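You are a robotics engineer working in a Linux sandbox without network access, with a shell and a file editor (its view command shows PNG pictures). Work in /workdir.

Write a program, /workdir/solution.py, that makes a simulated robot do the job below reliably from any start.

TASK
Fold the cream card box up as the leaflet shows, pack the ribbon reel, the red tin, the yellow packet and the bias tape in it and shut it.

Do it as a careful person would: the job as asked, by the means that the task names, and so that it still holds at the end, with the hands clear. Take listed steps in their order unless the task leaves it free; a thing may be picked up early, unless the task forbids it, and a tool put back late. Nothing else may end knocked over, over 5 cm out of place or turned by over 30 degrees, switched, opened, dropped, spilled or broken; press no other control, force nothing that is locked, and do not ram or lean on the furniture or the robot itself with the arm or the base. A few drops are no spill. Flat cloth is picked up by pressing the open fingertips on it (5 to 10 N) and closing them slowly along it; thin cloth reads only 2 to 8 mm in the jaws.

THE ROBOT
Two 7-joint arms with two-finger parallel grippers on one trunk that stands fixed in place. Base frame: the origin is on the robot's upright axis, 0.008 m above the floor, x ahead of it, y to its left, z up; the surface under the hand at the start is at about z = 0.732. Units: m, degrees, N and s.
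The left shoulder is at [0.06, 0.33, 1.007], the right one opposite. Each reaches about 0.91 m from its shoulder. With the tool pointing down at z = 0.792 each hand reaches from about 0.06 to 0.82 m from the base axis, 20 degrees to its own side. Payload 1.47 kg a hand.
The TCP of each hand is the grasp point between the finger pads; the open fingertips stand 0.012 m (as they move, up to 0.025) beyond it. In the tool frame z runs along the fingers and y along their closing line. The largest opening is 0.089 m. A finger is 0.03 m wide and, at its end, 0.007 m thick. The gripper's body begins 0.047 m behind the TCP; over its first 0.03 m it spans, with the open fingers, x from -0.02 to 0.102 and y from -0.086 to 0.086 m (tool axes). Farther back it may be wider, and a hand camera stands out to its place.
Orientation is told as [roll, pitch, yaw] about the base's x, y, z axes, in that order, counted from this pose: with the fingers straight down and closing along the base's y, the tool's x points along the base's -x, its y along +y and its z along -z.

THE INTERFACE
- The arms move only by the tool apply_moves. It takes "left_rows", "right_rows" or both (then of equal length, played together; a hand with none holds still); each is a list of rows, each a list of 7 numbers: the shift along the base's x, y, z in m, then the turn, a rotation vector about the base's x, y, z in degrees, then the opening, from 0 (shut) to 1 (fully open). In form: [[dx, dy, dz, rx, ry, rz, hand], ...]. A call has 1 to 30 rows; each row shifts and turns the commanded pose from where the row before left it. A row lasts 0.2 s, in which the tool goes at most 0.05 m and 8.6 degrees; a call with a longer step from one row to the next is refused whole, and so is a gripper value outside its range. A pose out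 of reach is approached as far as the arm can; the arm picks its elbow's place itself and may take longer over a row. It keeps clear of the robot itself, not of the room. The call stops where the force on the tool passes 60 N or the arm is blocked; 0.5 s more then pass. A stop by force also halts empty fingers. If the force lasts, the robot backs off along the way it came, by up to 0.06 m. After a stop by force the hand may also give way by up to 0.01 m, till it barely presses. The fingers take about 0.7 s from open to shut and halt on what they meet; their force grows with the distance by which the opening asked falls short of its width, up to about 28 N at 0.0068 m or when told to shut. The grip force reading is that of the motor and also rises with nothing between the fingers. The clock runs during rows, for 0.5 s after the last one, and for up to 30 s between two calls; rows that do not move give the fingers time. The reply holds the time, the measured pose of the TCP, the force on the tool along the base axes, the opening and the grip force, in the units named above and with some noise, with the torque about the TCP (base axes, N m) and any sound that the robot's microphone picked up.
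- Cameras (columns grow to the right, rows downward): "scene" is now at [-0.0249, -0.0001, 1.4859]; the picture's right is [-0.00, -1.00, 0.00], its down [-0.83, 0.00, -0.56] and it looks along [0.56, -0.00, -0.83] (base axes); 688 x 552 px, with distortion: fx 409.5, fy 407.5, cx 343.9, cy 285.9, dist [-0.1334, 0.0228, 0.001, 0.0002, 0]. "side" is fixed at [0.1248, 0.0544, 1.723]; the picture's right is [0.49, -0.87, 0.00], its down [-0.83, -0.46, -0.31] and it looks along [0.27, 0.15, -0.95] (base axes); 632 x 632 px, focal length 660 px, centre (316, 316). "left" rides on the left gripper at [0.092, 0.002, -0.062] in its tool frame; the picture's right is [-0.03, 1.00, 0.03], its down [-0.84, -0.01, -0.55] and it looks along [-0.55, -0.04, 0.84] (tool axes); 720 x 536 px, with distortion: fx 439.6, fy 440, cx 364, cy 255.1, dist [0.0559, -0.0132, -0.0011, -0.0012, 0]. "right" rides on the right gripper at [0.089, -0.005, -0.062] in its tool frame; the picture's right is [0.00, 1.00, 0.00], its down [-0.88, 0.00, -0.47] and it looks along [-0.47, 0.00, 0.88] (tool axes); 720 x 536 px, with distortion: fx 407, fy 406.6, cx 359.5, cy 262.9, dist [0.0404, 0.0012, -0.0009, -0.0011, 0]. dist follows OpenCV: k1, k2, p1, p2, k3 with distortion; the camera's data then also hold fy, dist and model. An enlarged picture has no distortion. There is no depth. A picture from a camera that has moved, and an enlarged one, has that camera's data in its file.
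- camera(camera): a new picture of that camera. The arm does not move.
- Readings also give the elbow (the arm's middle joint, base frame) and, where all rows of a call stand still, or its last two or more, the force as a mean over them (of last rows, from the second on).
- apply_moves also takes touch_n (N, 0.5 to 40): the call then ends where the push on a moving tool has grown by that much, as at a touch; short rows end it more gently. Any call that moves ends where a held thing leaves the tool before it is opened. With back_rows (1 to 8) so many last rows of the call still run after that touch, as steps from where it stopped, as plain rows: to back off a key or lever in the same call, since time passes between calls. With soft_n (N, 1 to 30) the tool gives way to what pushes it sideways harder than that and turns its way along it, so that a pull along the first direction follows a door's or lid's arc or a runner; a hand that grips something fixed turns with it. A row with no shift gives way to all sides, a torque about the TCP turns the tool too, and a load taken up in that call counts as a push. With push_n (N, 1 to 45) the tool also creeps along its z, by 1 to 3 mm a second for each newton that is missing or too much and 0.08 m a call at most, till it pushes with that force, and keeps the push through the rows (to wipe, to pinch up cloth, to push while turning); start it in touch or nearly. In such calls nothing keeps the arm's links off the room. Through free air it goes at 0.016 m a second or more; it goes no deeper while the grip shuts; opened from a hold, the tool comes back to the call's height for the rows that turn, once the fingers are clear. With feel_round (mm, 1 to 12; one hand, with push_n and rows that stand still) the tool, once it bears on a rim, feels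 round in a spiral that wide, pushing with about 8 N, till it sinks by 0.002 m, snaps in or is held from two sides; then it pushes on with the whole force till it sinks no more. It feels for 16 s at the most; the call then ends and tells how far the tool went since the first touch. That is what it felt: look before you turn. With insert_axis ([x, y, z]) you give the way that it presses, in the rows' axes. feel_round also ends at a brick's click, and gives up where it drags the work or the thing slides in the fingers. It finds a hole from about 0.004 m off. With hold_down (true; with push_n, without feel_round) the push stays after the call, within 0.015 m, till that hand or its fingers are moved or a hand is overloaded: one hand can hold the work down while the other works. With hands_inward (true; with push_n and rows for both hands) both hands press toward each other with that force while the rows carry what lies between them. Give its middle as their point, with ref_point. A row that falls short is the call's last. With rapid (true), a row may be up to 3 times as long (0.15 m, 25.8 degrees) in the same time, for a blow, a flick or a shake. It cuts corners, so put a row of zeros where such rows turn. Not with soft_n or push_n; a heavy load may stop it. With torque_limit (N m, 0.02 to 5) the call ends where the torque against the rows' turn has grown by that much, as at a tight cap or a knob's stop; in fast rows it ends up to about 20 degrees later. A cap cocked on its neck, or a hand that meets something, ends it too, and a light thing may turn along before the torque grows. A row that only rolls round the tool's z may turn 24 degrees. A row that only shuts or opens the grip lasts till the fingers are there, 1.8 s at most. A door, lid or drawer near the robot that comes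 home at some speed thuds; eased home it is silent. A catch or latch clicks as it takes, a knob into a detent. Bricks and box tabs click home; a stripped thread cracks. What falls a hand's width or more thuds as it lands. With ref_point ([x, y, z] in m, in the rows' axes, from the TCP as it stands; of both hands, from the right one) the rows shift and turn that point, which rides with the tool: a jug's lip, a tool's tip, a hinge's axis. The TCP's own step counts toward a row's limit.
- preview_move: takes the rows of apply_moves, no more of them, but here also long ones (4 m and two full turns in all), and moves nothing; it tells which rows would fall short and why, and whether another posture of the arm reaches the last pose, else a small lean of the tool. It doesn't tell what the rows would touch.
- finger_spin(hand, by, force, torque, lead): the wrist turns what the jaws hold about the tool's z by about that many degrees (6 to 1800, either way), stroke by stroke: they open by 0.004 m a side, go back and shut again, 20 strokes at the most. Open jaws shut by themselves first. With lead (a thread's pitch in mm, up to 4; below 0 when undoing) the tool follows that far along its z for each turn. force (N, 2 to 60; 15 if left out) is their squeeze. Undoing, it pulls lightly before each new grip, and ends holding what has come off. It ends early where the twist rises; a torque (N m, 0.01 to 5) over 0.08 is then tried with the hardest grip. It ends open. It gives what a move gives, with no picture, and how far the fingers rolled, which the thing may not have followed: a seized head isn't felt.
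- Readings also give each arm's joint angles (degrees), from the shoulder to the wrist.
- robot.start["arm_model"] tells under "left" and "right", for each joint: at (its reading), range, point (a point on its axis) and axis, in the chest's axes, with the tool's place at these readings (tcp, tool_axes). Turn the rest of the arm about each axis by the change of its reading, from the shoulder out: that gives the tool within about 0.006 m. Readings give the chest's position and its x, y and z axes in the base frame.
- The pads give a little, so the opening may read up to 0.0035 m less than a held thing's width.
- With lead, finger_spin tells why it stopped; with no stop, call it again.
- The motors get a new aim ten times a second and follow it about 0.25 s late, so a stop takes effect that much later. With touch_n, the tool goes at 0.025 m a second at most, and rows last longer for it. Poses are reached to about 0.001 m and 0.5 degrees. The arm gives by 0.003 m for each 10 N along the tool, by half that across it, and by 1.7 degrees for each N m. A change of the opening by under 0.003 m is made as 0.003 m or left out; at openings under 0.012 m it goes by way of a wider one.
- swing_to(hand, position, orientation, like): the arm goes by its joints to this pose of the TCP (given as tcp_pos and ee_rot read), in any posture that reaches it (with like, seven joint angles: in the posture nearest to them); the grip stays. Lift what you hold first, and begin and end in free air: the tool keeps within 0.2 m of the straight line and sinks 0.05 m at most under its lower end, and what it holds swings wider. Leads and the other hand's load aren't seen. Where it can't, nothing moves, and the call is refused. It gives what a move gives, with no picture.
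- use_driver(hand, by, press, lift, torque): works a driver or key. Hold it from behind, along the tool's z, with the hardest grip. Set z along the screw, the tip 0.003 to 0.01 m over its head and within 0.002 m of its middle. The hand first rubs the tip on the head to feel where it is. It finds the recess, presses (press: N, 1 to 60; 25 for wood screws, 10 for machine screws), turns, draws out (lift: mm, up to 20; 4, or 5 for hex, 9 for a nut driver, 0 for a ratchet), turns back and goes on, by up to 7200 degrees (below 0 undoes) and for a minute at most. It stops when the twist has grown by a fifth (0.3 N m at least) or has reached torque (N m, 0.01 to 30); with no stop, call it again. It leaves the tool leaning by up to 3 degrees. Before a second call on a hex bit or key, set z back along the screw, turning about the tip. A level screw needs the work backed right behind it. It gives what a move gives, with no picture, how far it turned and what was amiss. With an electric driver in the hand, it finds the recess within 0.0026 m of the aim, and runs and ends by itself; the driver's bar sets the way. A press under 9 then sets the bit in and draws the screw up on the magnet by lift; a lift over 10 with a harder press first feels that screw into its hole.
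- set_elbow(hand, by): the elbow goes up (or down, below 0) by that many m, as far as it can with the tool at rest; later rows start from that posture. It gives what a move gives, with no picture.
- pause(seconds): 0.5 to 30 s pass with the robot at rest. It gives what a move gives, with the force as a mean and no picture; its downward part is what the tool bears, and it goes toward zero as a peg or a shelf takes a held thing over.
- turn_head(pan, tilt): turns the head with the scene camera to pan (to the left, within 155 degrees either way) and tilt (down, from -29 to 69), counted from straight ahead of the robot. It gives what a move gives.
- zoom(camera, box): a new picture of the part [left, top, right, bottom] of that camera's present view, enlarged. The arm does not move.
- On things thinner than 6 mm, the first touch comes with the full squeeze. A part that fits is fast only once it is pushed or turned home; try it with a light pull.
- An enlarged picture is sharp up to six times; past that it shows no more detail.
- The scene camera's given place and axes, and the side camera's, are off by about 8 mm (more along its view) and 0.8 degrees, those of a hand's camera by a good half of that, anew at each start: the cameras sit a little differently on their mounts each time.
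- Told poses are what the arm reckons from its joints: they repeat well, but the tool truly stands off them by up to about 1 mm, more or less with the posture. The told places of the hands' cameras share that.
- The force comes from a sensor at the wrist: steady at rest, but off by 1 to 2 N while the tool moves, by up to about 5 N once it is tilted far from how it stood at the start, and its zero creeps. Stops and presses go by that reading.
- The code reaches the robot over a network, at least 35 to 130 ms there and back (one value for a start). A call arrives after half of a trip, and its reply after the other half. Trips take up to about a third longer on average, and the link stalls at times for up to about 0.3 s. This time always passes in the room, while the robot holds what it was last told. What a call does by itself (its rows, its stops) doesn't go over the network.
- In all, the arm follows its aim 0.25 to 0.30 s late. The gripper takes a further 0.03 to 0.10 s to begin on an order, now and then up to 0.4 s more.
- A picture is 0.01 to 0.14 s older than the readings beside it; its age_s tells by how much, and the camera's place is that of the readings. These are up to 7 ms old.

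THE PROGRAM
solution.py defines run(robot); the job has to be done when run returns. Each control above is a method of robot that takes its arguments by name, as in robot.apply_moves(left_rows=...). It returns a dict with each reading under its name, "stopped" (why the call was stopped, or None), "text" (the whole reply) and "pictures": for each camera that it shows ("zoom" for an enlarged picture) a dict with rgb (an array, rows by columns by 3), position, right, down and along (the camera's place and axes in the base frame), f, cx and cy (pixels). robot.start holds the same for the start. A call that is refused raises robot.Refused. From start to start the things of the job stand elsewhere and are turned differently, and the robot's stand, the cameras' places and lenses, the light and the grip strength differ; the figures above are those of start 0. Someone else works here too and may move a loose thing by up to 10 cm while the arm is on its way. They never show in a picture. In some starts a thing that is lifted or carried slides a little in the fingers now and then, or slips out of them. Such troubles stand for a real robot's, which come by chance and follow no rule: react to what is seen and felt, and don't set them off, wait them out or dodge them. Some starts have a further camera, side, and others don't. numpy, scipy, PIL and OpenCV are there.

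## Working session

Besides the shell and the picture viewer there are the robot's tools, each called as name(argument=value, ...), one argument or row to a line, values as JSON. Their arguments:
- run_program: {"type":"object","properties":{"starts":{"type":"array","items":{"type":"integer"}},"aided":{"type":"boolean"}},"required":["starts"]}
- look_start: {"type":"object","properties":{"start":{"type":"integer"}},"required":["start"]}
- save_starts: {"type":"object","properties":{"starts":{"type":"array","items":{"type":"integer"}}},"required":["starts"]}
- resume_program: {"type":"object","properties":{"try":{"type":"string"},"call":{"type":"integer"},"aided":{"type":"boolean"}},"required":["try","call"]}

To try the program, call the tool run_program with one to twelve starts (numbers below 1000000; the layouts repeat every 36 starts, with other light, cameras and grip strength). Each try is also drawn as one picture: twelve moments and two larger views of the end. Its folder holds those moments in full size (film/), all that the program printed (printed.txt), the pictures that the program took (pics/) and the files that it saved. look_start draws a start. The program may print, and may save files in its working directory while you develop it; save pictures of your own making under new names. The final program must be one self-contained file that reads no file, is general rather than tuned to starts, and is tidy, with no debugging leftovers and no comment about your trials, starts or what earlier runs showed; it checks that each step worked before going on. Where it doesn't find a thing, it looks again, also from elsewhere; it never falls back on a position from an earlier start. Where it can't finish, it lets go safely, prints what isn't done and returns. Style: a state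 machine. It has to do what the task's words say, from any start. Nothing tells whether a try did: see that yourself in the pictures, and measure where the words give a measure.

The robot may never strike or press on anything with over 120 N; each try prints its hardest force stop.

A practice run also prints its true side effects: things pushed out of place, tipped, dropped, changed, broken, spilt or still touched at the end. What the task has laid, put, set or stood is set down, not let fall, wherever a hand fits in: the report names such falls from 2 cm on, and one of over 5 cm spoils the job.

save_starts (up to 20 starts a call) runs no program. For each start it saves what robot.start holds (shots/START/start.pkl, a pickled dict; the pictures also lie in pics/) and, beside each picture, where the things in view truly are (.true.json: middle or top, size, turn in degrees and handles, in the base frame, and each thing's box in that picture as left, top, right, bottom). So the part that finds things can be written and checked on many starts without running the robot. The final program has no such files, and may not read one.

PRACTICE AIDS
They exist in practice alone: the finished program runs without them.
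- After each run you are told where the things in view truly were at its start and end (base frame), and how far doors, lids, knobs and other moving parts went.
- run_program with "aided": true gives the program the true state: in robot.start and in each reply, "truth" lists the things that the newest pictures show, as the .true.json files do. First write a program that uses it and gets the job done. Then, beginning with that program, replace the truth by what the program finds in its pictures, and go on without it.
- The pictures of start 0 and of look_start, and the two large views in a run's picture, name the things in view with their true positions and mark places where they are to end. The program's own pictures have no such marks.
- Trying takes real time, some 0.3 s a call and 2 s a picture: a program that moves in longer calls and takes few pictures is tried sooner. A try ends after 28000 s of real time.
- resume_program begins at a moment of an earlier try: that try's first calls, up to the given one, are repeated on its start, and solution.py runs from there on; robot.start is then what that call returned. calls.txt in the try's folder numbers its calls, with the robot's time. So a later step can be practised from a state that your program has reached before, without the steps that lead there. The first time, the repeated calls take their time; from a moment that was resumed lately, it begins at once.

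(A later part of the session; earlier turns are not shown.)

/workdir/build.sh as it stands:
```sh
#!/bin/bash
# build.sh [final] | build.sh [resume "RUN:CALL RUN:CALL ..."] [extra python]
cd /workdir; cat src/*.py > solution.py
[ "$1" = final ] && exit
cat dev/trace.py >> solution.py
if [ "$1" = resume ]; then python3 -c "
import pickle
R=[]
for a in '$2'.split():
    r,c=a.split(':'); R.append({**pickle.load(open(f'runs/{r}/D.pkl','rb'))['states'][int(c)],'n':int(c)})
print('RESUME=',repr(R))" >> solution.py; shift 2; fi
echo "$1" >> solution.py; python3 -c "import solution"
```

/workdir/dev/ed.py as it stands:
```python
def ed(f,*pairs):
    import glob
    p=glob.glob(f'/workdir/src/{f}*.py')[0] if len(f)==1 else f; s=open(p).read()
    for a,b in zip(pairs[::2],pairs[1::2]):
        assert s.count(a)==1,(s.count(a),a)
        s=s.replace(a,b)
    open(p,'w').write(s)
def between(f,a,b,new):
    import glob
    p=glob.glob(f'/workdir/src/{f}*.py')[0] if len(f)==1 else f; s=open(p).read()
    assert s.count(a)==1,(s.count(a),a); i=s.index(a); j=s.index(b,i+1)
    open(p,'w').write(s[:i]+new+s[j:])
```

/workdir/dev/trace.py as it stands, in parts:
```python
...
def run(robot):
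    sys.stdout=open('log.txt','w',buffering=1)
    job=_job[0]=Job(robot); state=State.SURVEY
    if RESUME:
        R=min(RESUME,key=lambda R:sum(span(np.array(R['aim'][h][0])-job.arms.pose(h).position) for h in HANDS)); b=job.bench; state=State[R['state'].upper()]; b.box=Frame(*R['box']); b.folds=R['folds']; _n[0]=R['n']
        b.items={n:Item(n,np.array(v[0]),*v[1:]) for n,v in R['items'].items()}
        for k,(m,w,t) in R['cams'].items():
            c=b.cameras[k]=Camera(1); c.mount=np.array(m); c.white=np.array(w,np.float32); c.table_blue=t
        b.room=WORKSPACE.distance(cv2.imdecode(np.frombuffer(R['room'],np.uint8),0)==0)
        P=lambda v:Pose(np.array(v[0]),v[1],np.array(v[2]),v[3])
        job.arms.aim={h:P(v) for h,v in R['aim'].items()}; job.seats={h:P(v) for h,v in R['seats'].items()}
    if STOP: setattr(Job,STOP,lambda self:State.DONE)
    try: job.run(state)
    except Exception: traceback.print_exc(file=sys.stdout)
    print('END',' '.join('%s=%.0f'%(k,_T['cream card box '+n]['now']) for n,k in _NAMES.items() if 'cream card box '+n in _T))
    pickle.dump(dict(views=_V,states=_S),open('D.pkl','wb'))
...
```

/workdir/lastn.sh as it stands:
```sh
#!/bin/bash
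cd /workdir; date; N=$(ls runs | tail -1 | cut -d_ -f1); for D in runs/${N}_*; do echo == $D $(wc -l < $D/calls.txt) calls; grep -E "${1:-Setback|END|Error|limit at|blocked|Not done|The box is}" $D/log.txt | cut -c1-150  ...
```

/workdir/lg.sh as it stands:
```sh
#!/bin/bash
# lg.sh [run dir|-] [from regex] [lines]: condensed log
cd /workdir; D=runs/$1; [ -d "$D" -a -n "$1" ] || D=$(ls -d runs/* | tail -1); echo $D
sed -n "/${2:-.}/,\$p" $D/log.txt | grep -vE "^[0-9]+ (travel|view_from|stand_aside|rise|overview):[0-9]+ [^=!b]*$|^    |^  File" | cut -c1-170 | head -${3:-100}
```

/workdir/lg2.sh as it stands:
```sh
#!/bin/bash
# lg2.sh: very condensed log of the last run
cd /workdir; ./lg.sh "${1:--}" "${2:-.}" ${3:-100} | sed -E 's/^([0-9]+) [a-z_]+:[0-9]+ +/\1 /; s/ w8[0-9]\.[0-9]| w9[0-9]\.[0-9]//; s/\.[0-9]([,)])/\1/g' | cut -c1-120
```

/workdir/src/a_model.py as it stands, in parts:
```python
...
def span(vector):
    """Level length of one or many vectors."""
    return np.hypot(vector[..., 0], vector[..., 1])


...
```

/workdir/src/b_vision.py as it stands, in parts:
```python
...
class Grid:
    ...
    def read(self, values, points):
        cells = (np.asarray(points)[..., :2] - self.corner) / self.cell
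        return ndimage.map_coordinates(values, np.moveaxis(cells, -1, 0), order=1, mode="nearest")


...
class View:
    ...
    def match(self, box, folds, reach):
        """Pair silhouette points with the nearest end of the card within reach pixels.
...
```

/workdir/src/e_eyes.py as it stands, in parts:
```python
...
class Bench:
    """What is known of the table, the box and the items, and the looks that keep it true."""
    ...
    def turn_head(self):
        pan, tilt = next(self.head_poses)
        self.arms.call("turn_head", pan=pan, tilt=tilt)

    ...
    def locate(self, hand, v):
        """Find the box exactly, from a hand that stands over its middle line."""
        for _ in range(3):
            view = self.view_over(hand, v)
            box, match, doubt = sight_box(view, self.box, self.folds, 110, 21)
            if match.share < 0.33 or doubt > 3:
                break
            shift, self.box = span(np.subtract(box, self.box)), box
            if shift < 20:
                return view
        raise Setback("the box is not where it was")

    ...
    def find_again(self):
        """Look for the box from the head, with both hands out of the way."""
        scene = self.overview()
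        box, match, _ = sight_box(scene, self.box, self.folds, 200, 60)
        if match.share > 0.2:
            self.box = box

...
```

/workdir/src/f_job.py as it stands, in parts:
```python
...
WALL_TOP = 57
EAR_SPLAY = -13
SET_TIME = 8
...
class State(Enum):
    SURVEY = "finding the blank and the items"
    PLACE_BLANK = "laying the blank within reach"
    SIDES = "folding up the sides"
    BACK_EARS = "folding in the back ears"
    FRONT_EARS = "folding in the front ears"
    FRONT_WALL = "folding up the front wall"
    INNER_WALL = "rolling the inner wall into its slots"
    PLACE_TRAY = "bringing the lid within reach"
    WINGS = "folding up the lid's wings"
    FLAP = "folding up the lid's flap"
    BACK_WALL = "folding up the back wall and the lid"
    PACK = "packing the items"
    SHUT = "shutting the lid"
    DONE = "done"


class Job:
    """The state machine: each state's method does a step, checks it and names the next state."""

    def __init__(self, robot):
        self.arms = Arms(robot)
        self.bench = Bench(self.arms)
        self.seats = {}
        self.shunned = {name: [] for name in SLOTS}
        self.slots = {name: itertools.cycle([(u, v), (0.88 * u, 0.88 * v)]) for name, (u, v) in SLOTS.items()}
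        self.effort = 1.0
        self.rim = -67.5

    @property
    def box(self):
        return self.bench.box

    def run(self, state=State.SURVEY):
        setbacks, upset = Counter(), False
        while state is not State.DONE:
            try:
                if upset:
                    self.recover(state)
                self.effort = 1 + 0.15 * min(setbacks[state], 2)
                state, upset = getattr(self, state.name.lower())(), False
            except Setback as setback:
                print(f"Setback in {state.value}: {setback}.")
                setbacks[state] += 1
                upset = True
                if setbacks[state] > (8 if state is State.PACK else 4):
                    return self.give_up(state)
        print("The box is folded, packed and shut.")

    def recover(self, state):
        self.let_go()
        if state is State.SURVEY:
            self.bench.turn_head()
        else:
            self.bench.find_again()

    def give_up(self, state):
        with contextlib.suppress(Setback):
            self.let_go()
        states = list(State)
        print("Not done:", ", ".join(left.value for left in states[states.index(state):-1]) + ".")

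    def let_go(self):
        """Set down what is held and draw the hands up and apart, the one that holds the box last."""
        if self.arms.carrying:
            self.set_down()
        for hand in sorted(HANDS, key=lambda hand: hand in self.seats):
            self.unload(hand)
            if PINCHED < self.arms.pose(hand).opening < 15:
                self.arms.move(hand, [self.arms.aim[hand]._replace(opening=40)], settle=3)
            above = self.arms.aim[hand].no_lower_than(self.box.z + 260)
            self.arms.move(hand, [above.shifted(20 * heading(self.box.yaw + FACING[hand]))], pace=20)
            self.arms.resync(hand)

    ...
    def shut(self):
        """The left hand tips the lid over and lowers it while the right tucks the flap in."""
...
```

```bash
cd /workdir && cat dev/show.py dev/ld.py dev/tloc.py; python3 dev/show.py 113_start223:72
```

```text
exec(open('/workdir/dev/ld.py').read())
from PIL import Image
# show.py run:n ...  (n = -1 for the last)
ims=[]
for a in sys.argv[1:]:
    run,n=a.split(':'); n=int(n); V,S=load(run); v=V[n] if n<0 else [v for v in V if v['n']>=n][0]; view=v['view']
    rgb=v['pic']['rgb'].copy(); h,w=rgb.shape[:2]; px=np.dstack(np.meshgrid(np.arange(w),np.arange(h))).astype(float)
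    card,table=view.card_and_table(px); seg=np.dstack([card*255,card*255,table*255]).astype(np.uint8)
    p,_=view.silhouette(v['box'],v['folds']); m=view.match(v['box'],v['folds'],6)
    for q in view.project(v['box'].point(p)): cv2.circle(rgb,tuple(map(int,q)),1,(255,0,0),-1)
    for q in m.found: cv2.circle(rgb,tuple(map(int,q)),2,(0,255,0),-1)
    print(a,v['n'],view.camera.white,view.camera.table_blue,m.share)
    ims.append(np.hstack([cv2.resize(i,(600,447),interpolation=cv2.INTER_AREA) for i in(rgb,seg)]))
Image.fromarray(np.vstack(ims)).save('/workdir/m.png')
import sys,pickle,cv2,numpy as np
sys.path.insert(0,'/workdir')
import glob
src=''.join(open(f).read() for f in sorted(glob.glob('/workdir/src/*.py')))
exec(compile(src,'src','exec'))
np.set_printoptions(precision=1,suppress=True,linewidth=200)
def load(run):
    D=pickle.load(open(f'/workdir/runs/{run}/D.pkl','rb'))
    S=D['states'][max(D['states'])]; cams={}
    for k,(m,w,t) in S['cams'].items():
        c=cams[k]=Camera(1); c.mount=np.array(m); c.white=None if w is None else np.array(w,np.float32); c.table_blue=t
    for v in D['views']:
        v['pic']['rgb']=cv2.imdecode(v['pic']['rgb'],1); v['view']=View(cams[v['cam']],v['pic']); v['box']=Frame(*v['box'])
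    return D['views'],S
def relearn(V):
    first=True
    for v in V:
        if 'survey' not in v['where'] or v['n']>40: continue
        if v['cam']=='scene':
            if first: ahead = abs(WORKSPACE.xy - (560, 120)).max(-1) <= 260; v['view'].learn_colours(ahead,ahead); first=False
        else:
            fb=distance_from_blank(v['box']); v['view'].learn_colours(fb<-25,fb<90)
import sys,glob,os
exec(open('/workdir/dev/ld.py').read())
from multiprocessing import Pool
def one(run):
    V,S=load(run); out=[]
    for v in V:
        if 'locate' not in v['where'] or 'cream card box' not in v['truth']: continue
        D=pickle.load(open(f'/workdir/runs/{run}/D.pkl','rb'))['states'] if not out else D
        st=D[max(k for k in D if k<v['n'])]['state']
        r=sight_box(v['view'],v['box'],v['folds'],110,21); t=v['truth']['cream card box']
        e=np.r_[r.box.local(1000*np.array(t['centre']))[:2],wrap(t['yaw']-r.box.yaw,180)]
        out.append((st,run,v['n'],r.match.share,r.doubt,*e))
    return out
if __name__=='__main__':
    runs=[os.path.basename(d) for p in sys.argv[1:] for d in sorted(glob.glob(f'/workdir/runs/{p}*'))]
    R=sum(Pool(os.cpu_count()).map(one,runs),[])
    for st in dict.fromkeys(r[0] for r in R):
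        A=np.array([r[3:] for r in R if r[0]==st]); w=sorted((r for r in R if r[0]==st),key=lambda r:r[3])[0]
        print('%-11s n%3d share min %.2f p10 %.2f med %.2f doubt max %.1f'%(st,len(A),A[:,0].min(),np.percentile(A[:,0],10),np.median(A[:,0]),A[:,1].max()),'mean',A[:,2:].mean(0),'sd',A[:,2:].std(0),'max',abs(A[:,2:]).max(0),w[1],w[2])
113_start223:72 72 [214.8 216.1 219.2] 0.4448055326938629 0.3076923076923077
```

View /workdir/m.png

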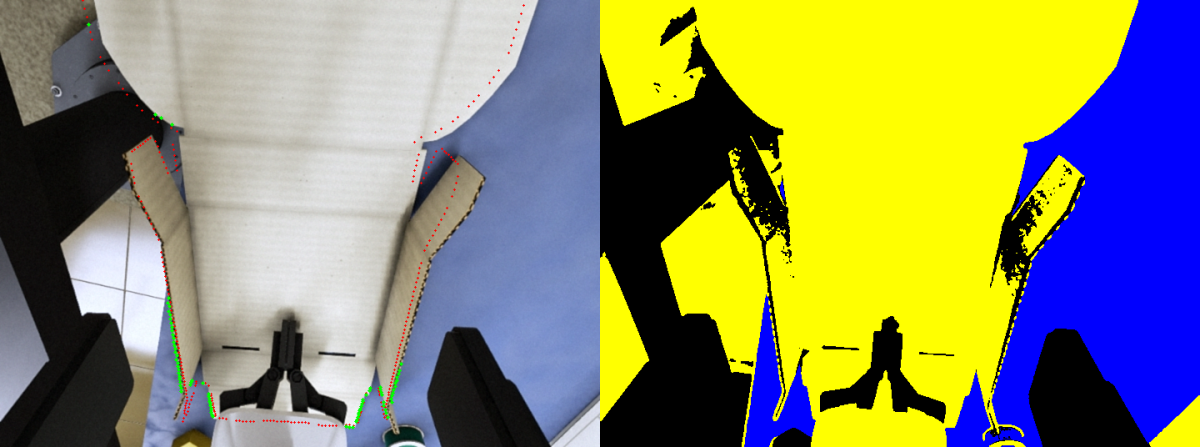

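```bash
cd /workdir && nproc && time python3 dev/tloc.py 113_ 108_ 102_; for D in runs/113_* runs/108_*; do sed -n '/== sides/,/== back_ears/p' $D/log.txt | grep -oE "EB[rl]=-?[0-9]+" | awk -F= '{a[$1]=$2} END{printf "%s,%s ",a["EBr"],a["EBl"]}'; done
```

```text
2
place_blank n 56 share min 0.68 p10 0.79 med 0.95 doubt max 0.6 mean [ 0.1 -0.1  0. ] sd [0.8 0.6 0.3] max [2.1 1.8 0.8] 113_start229 46
sides       n154 share min 0.31 p10 0.50 med 0.70 doubt max 1.3 mean [ 0. -0. -0.] sd [0.8 0.7 0.3] max [2.4 3.6 0.8] 113_start223 121
back_ears   n 66 share min 0.55 p10 0.65 med 0.78 doubt max 1.0 mean [ 0.1 -0.1  0. ] sd [0.7 0.9 0.4] max [1.6 3.6 0.7] 113_start232 134
front_ears  n128 share min 0.49 p10 0.65 med 0.79 doubt max 1.3 mean [ 0.1 -0.3  0. ] sd [0.9 0.7 0.3] max [2.2 1.9 0.7] 108_start214 89
place_tray  n 64 share min 0.69 p10 0.73 med 0.96 doubt max 1.1 mean [-0.   0.2  0.1] sd [1.  1.  0.3] max [2.3 3.1 0.7] 102_start204 165
wings       n128 share min 0.55 p10 0.71 med 0.92 doubt max 1.3 mean [ 0.3 -0.3  0.1] sd [1.1 0.6 0.3] max [3.  2.  0.7] 102_start200 217
flap        n 64 share min 0.53 p10 0.64 med 0.87 doubt max 1.4 mean [ 0.1 -0.2  0.1] sd [1.1 0.6 0.3] max [2.6 1.6 0.7] 102_start200 220
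back_wall   n 36 share min 0.60 p10 0.66 med 0.89 doubt max 1.2 mean [-0.4  0.1  0.1] sd [1.  0.9 0.3] max [2.1 3.  0.6] 113_start232 279
pack        n166 share min 0.59 p10 0.62 med 0.83 doubt max 1.1 mean [ 0.1 -0.1  0.1] sd [1.  0.8 0.3] max [2.4 2.4 0.7] 108_start212 283
shut        n 33 share min 0.62 p10 0.67 med 0.89 doubt max 1.1 mean [-0.   0.3  0.1] sd [0.9 0.9 0.3] max [1.9 2.9 0.8] 113_start232 398
-14,-13 -22,-19 -18,-14 -14,-14 -19,-22 -13,-21 -20,-15 -14,-13 -25,-30 -20,-13 -18,-14 -18,-14 -15,-20 -14,-14 -14,-16 -13,-14 -20,-22 -17,-15 -13,-15 -22,-24 -16,-18 -21,-13 -20,-14 -20,-26 
real	0m51.141s
user	1m29.199s
sys	0m1.434s
```

```bash
cd /workdir && ./lg2.sh 113_start231 "== sides" 24; ./lg2.sh 113_start232 "== place_blank" 200 | grep -B32 -A3 Setback
```

```text
runs/113_start231
== sides call 52 t 120.3
  # sight_box 550,120,730,-14.7 n243 share 0.91 doubt 0.5 err(0,-0,-0)
58 r(-1,-29,9) w0.0 F(-1,-0,17)
59 r(-1,-29,9) w0.0 F(-2,-2,36)
60 r(-1,-29,9) w0.0 F(0,-0,36)
  # sight_box 550,121,730,-14.6 n206 share 0.77 doubt 0.5 err(1,0,-0)
66 l(98,15,2) F(1,0,2)
67 r(-1,-30,9) w0.0 F(-5,1,35)
68 l(94,15,1) F(-0,0,0) box(-0,-1,0,0) !!stopped in row 5 (right hand): the force on the tool passed its limit at 60 N (
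69 pause l(94,15,1) F(-0,-0,0) r(-1,-30,10) w0.0 F(0,0,1)
Setback in folding up the sides: the move was stopped: stopped in row 5 (right hand): the force on the tool passed its l
70 l(94,35,246) F(0,-0,-0)
71 r(-0,-30,9) w0.0 F(0,1,3) box(0,-1,0,0)
72 r(-0,-50,237) w0.0 F(0,0,0)
  # sight_box 551,121,730,-13.9 n311 share 0.95 doubt 1.0 err(0,-1,-0)
== sides call 75 t 158.9
  # sight_box 549,120,730,-13.8 n243 share 0.90 doubt 0.5 err(1,0,-0)
79 r(0,-29,110) w0.0 F(0,0,0) box(1,0,-0,0)
81 r(-0,-29,9) w0.0 F(-0,-2,18)
82 r(-0,-30,9) w0.0 F(1,-1,33)
83 r(-0,-30,9) w0.0 F(-0,-0,36)
  # sight_box 549,120,730,-13.8 n213 share 0.80 doubt 0.5 err(1,-0,-0)
88 l(98,15,2) F(1,0,2)
89 r(-1,-30,9) w0.0 F(-6,1,35)
runs/113_start232
== place_blank call 15 t 36.0
  # choose_place 540,110,743,0
  # choose_place 540,-50,743,5
16 swing_to box(0,0,0,0)
  # items  tin(-70,-259|44x44 e1) packet(37,-246|58x38 e1)
22 camera
  # items  tin(-71,-259|44x44 e1) packet(37,-246|58x37 e1)
23 r(-70,-259,33) w67.9 F(-0,0,0)
24 r(-70,-258,8) w67.9 F(0,0,0)
25 r(-70,-259,3) w40.1 F(0,-0,0)
26 r(-70,-259,3) w37.9 F(0,-0,0)
27 r(-70,-259,3) w36.7 F(-0,-0,0)
28 r(-70,-259,3) w34.8 F(-0,-0,0)
29 r(-70,-259,3) w34.1 F(-0,-0,0)
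30 r(-70,-259,3) w31.9 F(-0,-0,0)
31 r(-70,-259,3) w30.7 F(-0,-0,0)
32 r(-70,-259,3) w28.8 F(-0,-0,0)
33 r(-70,-259,8) w67.9 F(-0,-0,0)
Setback in laying the blank within reach: the red tin is not in the fingers.
34 l(-328,336,264) F(-0,-0,-0)
35 r(-69,-279,241) w67.9 F(0,0,-0)
  # sight_box 601,146,743,-1.4 n323 share 0.98 doubt 1.0 err(-1,-0,0)
```

```bash
cd /workdir && python3 - <<'E'
exec(open('/workdir/dev/ed.py').read())
ed('e','''        """Find the box exactly, from a hand that stands over its middle line."""
''','''        """Find the box exactly, from a hand that stands over its middle line.

        Less of its outline has to show where that only confirms its place.
        """
''','''            if match.share < 0.33 or doubt > 3:
                break
            shift, self.box = span(np.subtract(box, self.box)), box
''','''            shift = span(np.subtract(box, self.box))
            if match.share < (0.2 if shift < 6 else 0.33) or doubt > 3:
                break
            self.box = box
''')
ed('f','EAR_SPLAY = -13','EAR_SPLAY = -17')
E
sed "s/        r=sight_box(v\['view'\]/        v['folds']={k:(-17 if a==-13 else a) for k,a in v['folds'].items()}\n        r=sight_box(v['view']/" dev/tloc.py > /tmp/tl2.py; python3 /tmp/tl2.py 113_ 108_ 102_ | head -4; cat dev/ed.py; awk 'length>120{print FILENAME": "FNR": "length}' src/*.py
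```

```text
place_blank n 56 share min 0.68 p10 0.79 med 0.95 doubt max 0.6 mean [ 0.1 -0.1  0. ] sd [0.8 0.6 0.3] max [2.1 1.8 0.8] 113_start229 46
sides       n154 share min 0.42 p10 0.52 med 0.73 doubt max 1.0 mean [0.1 0.  0. ] sd [0.7 0.7 0.3] max [1.9 2.3 0.8] 113_start223 88
back_ears   n 66 share min 0.49 p10 0.61 med 0.79 doubt max 0.9 mean [0.1 0.1 0. ] sd [0.7 0.8 0.3] max [1.7 2.8 0.7] 113_start229 98
front_ears  n128 share min 0.56 p10 0.66 med 0.82 doubt max 1.3 mean [ 0.1 -0.3  0. ] sd [0.9 0.7 0.3] max [1.8 1.9 0.7] 108_start214 89
def ed(f,*pairs):
    import glob
    p=glob.glob(f'/workdir/src/{f}*.py')[0] if len(f)==1 else f; s=open(p).read()
    for a,b in zip(pairs[::2],pairs[1::2]):
        assert s.count(a)==1,(s.count(a),a)
        s=s.replace(a,b)
    open(p,'w').write(s)
def between(f,a,b,new):
    import glob
    p=glob.glob(f'/workdir/src/{f}*.py')[0] if len(f)==1 else f; s=open(p).read()
    assert s.count(a)==1,(s.count(a),a); i=s.index(a); j=s.index(b,i+1)
    open(p,'w').write(s[:i]+new+s[j:])
```

```bash
cd /workdir && python3 - <<'E'
exec(open('/workdir/dev/ed.py').read())
between('f','    def run(self, state=State.SURVEY):','    def let_go(self):','''    @property
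    def effort(self):
        """Creases are pressed harder when a step is tried again."""
        return 1 + 0.15 * min(self.setbacks[self.state], 2)

    def run(self):
        upset = False
        try:
            while self.state is not State.DONE and self.setbacks[self.state] <= RETRIES[self.state]:
                try:
                    if upset:
                        self.recover()
                    self.state, upset = getattr(self, self.state.name.lower())(), False
                except Setback as setback:
                    print(f"Setback in {self.state.value}: {setback}.")
                    self.setbacks[self.state] += 1
                    upset = True
        finally:
            self.finish()

    def recover(self):
        self.let_go()
        if self.state is State.SURVEY:
            self.bench.turn_head()
        else:
            self.bench.find_again()

    def finish(self):
        if self.state is State.DONE:
            print("The box is folded, packed and shut.")
            return
        states = list(State)
        print("Not done:", "; ".join(state.value for state in states[states.index(self.state):-1]) + ".")
        with contextlib.suppress(Setback):
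            self.let_go()

''')
ed('f','''        self.effort = 1.0
''','','''        self.bench = Bench(self.arms)
''','''        self.bench = Bench(self.arms)
        self.state = State.SURVEY
        self.setbacks = Counter()
''','''    DONE = "done"

''','''    DONE = "done"


RETRIES = {state: 8 if state is State.PACK else 4 for state in State}

''')
ed('/workdir/dev/trace.py','    try: job.run(state)','    job.state=state\n    try: job.run()')
E
grep -n "^SLOTS" bak/src108/f_job.py; grep -E "^== |Setback" runs/108_start212/log.txt | tail -12
```

```text
11:SLOTS = {REEL: (28, 40), TAPE: (-39, 33), TIN: (-33, -37), PACKET: (37, -31)}
== inner_wall call 146 t 295.3
== place_tray call 160 t 339.0
== wings call 170 t 358.1
== flap call 210 t 443.8
== back_wall call 232 t 484.1
== pack call 250 t 524.6
== pack call 266 t 553.6
== pack call 281 t 576.6
== pack call 296 t 600.5
== pack call 314 t 631.1
== pack call 329 t 659.1
== shut call 331 t 660.8
```

```bash
cd /workdir && ./build.sh resume "108_start212:250" "SLOTS.clear(); SLOTS.update({REEL: (28, 40), TAPE: (-39, 34), TIN: (-33, -37), PACKET: (37, -31)})"
```

```text
(no output)
```

resume_program(
  try="108_start212",
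  call=250,
  aided=true,
)

```text
start 212: the program ran to its end; ended at 758 s after 128 calls; force stops 0; side effects: none; picture: runs/114_start212/film.png
truly, at the start (base frame, m): cream card box middle [0.481, 0.097, 0.741], turned 9.0 degrees; ribbon reel middle [0.625, -0.047, 0.749], turned -126.0 degrees; cream card box inside top [0.48, 0.099, 0.742], turned 9.0 degrees; red tin middle [0.541, -0.151, 0.748], turned 27.0 degrees; yellow packet middle [0.776, -0.068, 0.748], turned 22.0 degrees; bias tape middle [0.633, -0.142, 0.749], turned -101.0 degrees; cream card box back wall middle [0.464, 0.204, 0.741], turned to -0.0 degrees (shut 90.0, open 0.0); cream card box lid middle [0.449, 0.306, 0.741], turned to 0.0 degrees (shut 90.0, open 0.0); cream card box left back ear middle [0.353, 0.187, 0.741], turned to 0.0 degrees (shut 90.0, open 0.0); cream card box right back ear middle [0.576, 0.221, 0.741], turned to 0.0 degrees (shut 90.0, open 0.0); cream card box left lid wing middle [0.347, 0.294, 0.741], turned to 0.0 degrees (shut 90.0, open 0.0); cream card box right lid wing middle [0.55, 0.325, 0.741], turned to 0.0 degrees (shut 90.0, open 0.0); cream card box left side middle [0.369, 0.08, 0.741], turned to -0.0 degrees (shut 90.0, open 0.0); cream card box right side middle [0.593, 0.114, 0.741], turned to -0.0 degrees (shut 90.0, open 0.0); cream card box inner wall middle [0.506, -0.068, 0.741], turned to -0.0 degrees (shut 90.0, open 0.0); cream card box lid flap middle [0.434, 0.403, 0.741], turned to 0.0 degrees (shut 90.0, open 0.0)
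truly, at the end (base frame, m): cream card box middle [0.475, 0.036, 0.741], turned 10.0 degrees; ribbon reel middle [0.495, 0.077, 0.752], turned -130.0 degrees; cream card box inside top [0.475, 0.037, 0.742], turned 10.0 degrees; red tin middle [0.448, -0.009, 0.751], turned 21.0 degrees; yellow packet middle [0.517, 0.009, 0.751], turned 100.0 degrees; bias tape middle [0.435, 0.059, 0.752], turned -80.0 degrees
truly, parts that move: cream card box back wall turns from 90 (shut) to 0 (open) degrees: -0 at the start, -0.1 to 90.6 on the way, 87.1 at the end; cream card box lid turns from 90 (shut) to 0 (open) degrees: 0 at the start, 0 to 93.1 on the way, 93.1 at the end; cream card box left back ear turns from 90 (shut) to 0 (open) degrees: 0 at the start, -34.3 to 172 on the way, 90.8 at the end; cream card box right back ear turns from 90 (shut) to 0 (open) degrees: 0 at the start, -31.5 to 172 on the way, 89.5 at the end; cream card box left lid wing turns from 90 (shut) to 0 (open) degrees: 0 at the start, 0 to 154.3 on the way, 91 at the end; cream card box right lid wing turns from 90 (shut) to 0 (open) degrees: 0 at the start, 0 to 153 on the way, 90.7 at the end; cream card box left side turns from 90 (shut) to 0 (open) degrees: -0 at the start, -0 to 148.3 on the way, 91.3 at the end; cream card box right side turns from 90 (shut) to 0 (open) degrees: -0 at the start, -0 to 147.7 on the way, 89.5 at the end
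```

```bash
cd /workdir && ./lastn.sh; ./lg2.sh - "== pack" 300 | grep -B5 -A7 Setback | head -60
```

```text
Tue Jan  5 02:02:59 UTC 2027
== runs/114_start212 378 calls
      1 Setback in packing the items: the bias tape met something on its way down.
      1 The box is folded, packed and shut.
      1 END Sr=90 Sl=91 EFr=90 EFl=90 EBr=90 EBl=91 F=90 T=85 I=94 B=87 L=93 Wr=91 Wl=91 Fl=87
276 r(125,-200,7) w60.8 F(1,0,-0)
277 r(125,-200,3) w36.4 F(0,0,-0) g12.0
278 r(-38,32,75) w36.4 F(0,0,-0) g11.8
279 r(-38,33,56) w36.4 F(0,-0,-0) g12.2 Sl=91 box(-0,-0,-0,0) !touch
280 r(125,-199,36) w36.4 F(1,-0,-0) g11.7
Setback in packing the items: the bias tape met something on its way down.
281 r(125,-198,3) w36.4 F(0,-0,0) g11.8 !touch
282 r(125,-199,4) w45.6 F(0,-0,-0)
283 r(124,-199,74) w45.6 F(0,0,-0)
284 l(-112,484,267) F(0,-0,-0)
285 r(124,-219,236) w45.6 F(1,-0,-0)
  # sight_box 473,29,739,11.3 n445 share 0.89 doubt 5.2 err(0,3,-1)
== pack call 288 t 590.1
```

```bash
cd /workdir && ./build.sh final && python3 -c "import solution" && python3 -m pyflakes solution.py 2>&1 | head; wc solution.py; grep -n -i -E "truth|pickle|open\(|debug|start [0-9]|run [0-9]" solution.py; md5sum solution.py; cp solution.py bak/final_v1.py
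```

```text
python3.13: No module named pyflakes
 1650  8995 77269 solution.py
5322c3b23d2ac73fc5656897d77baab4  solution.py
```

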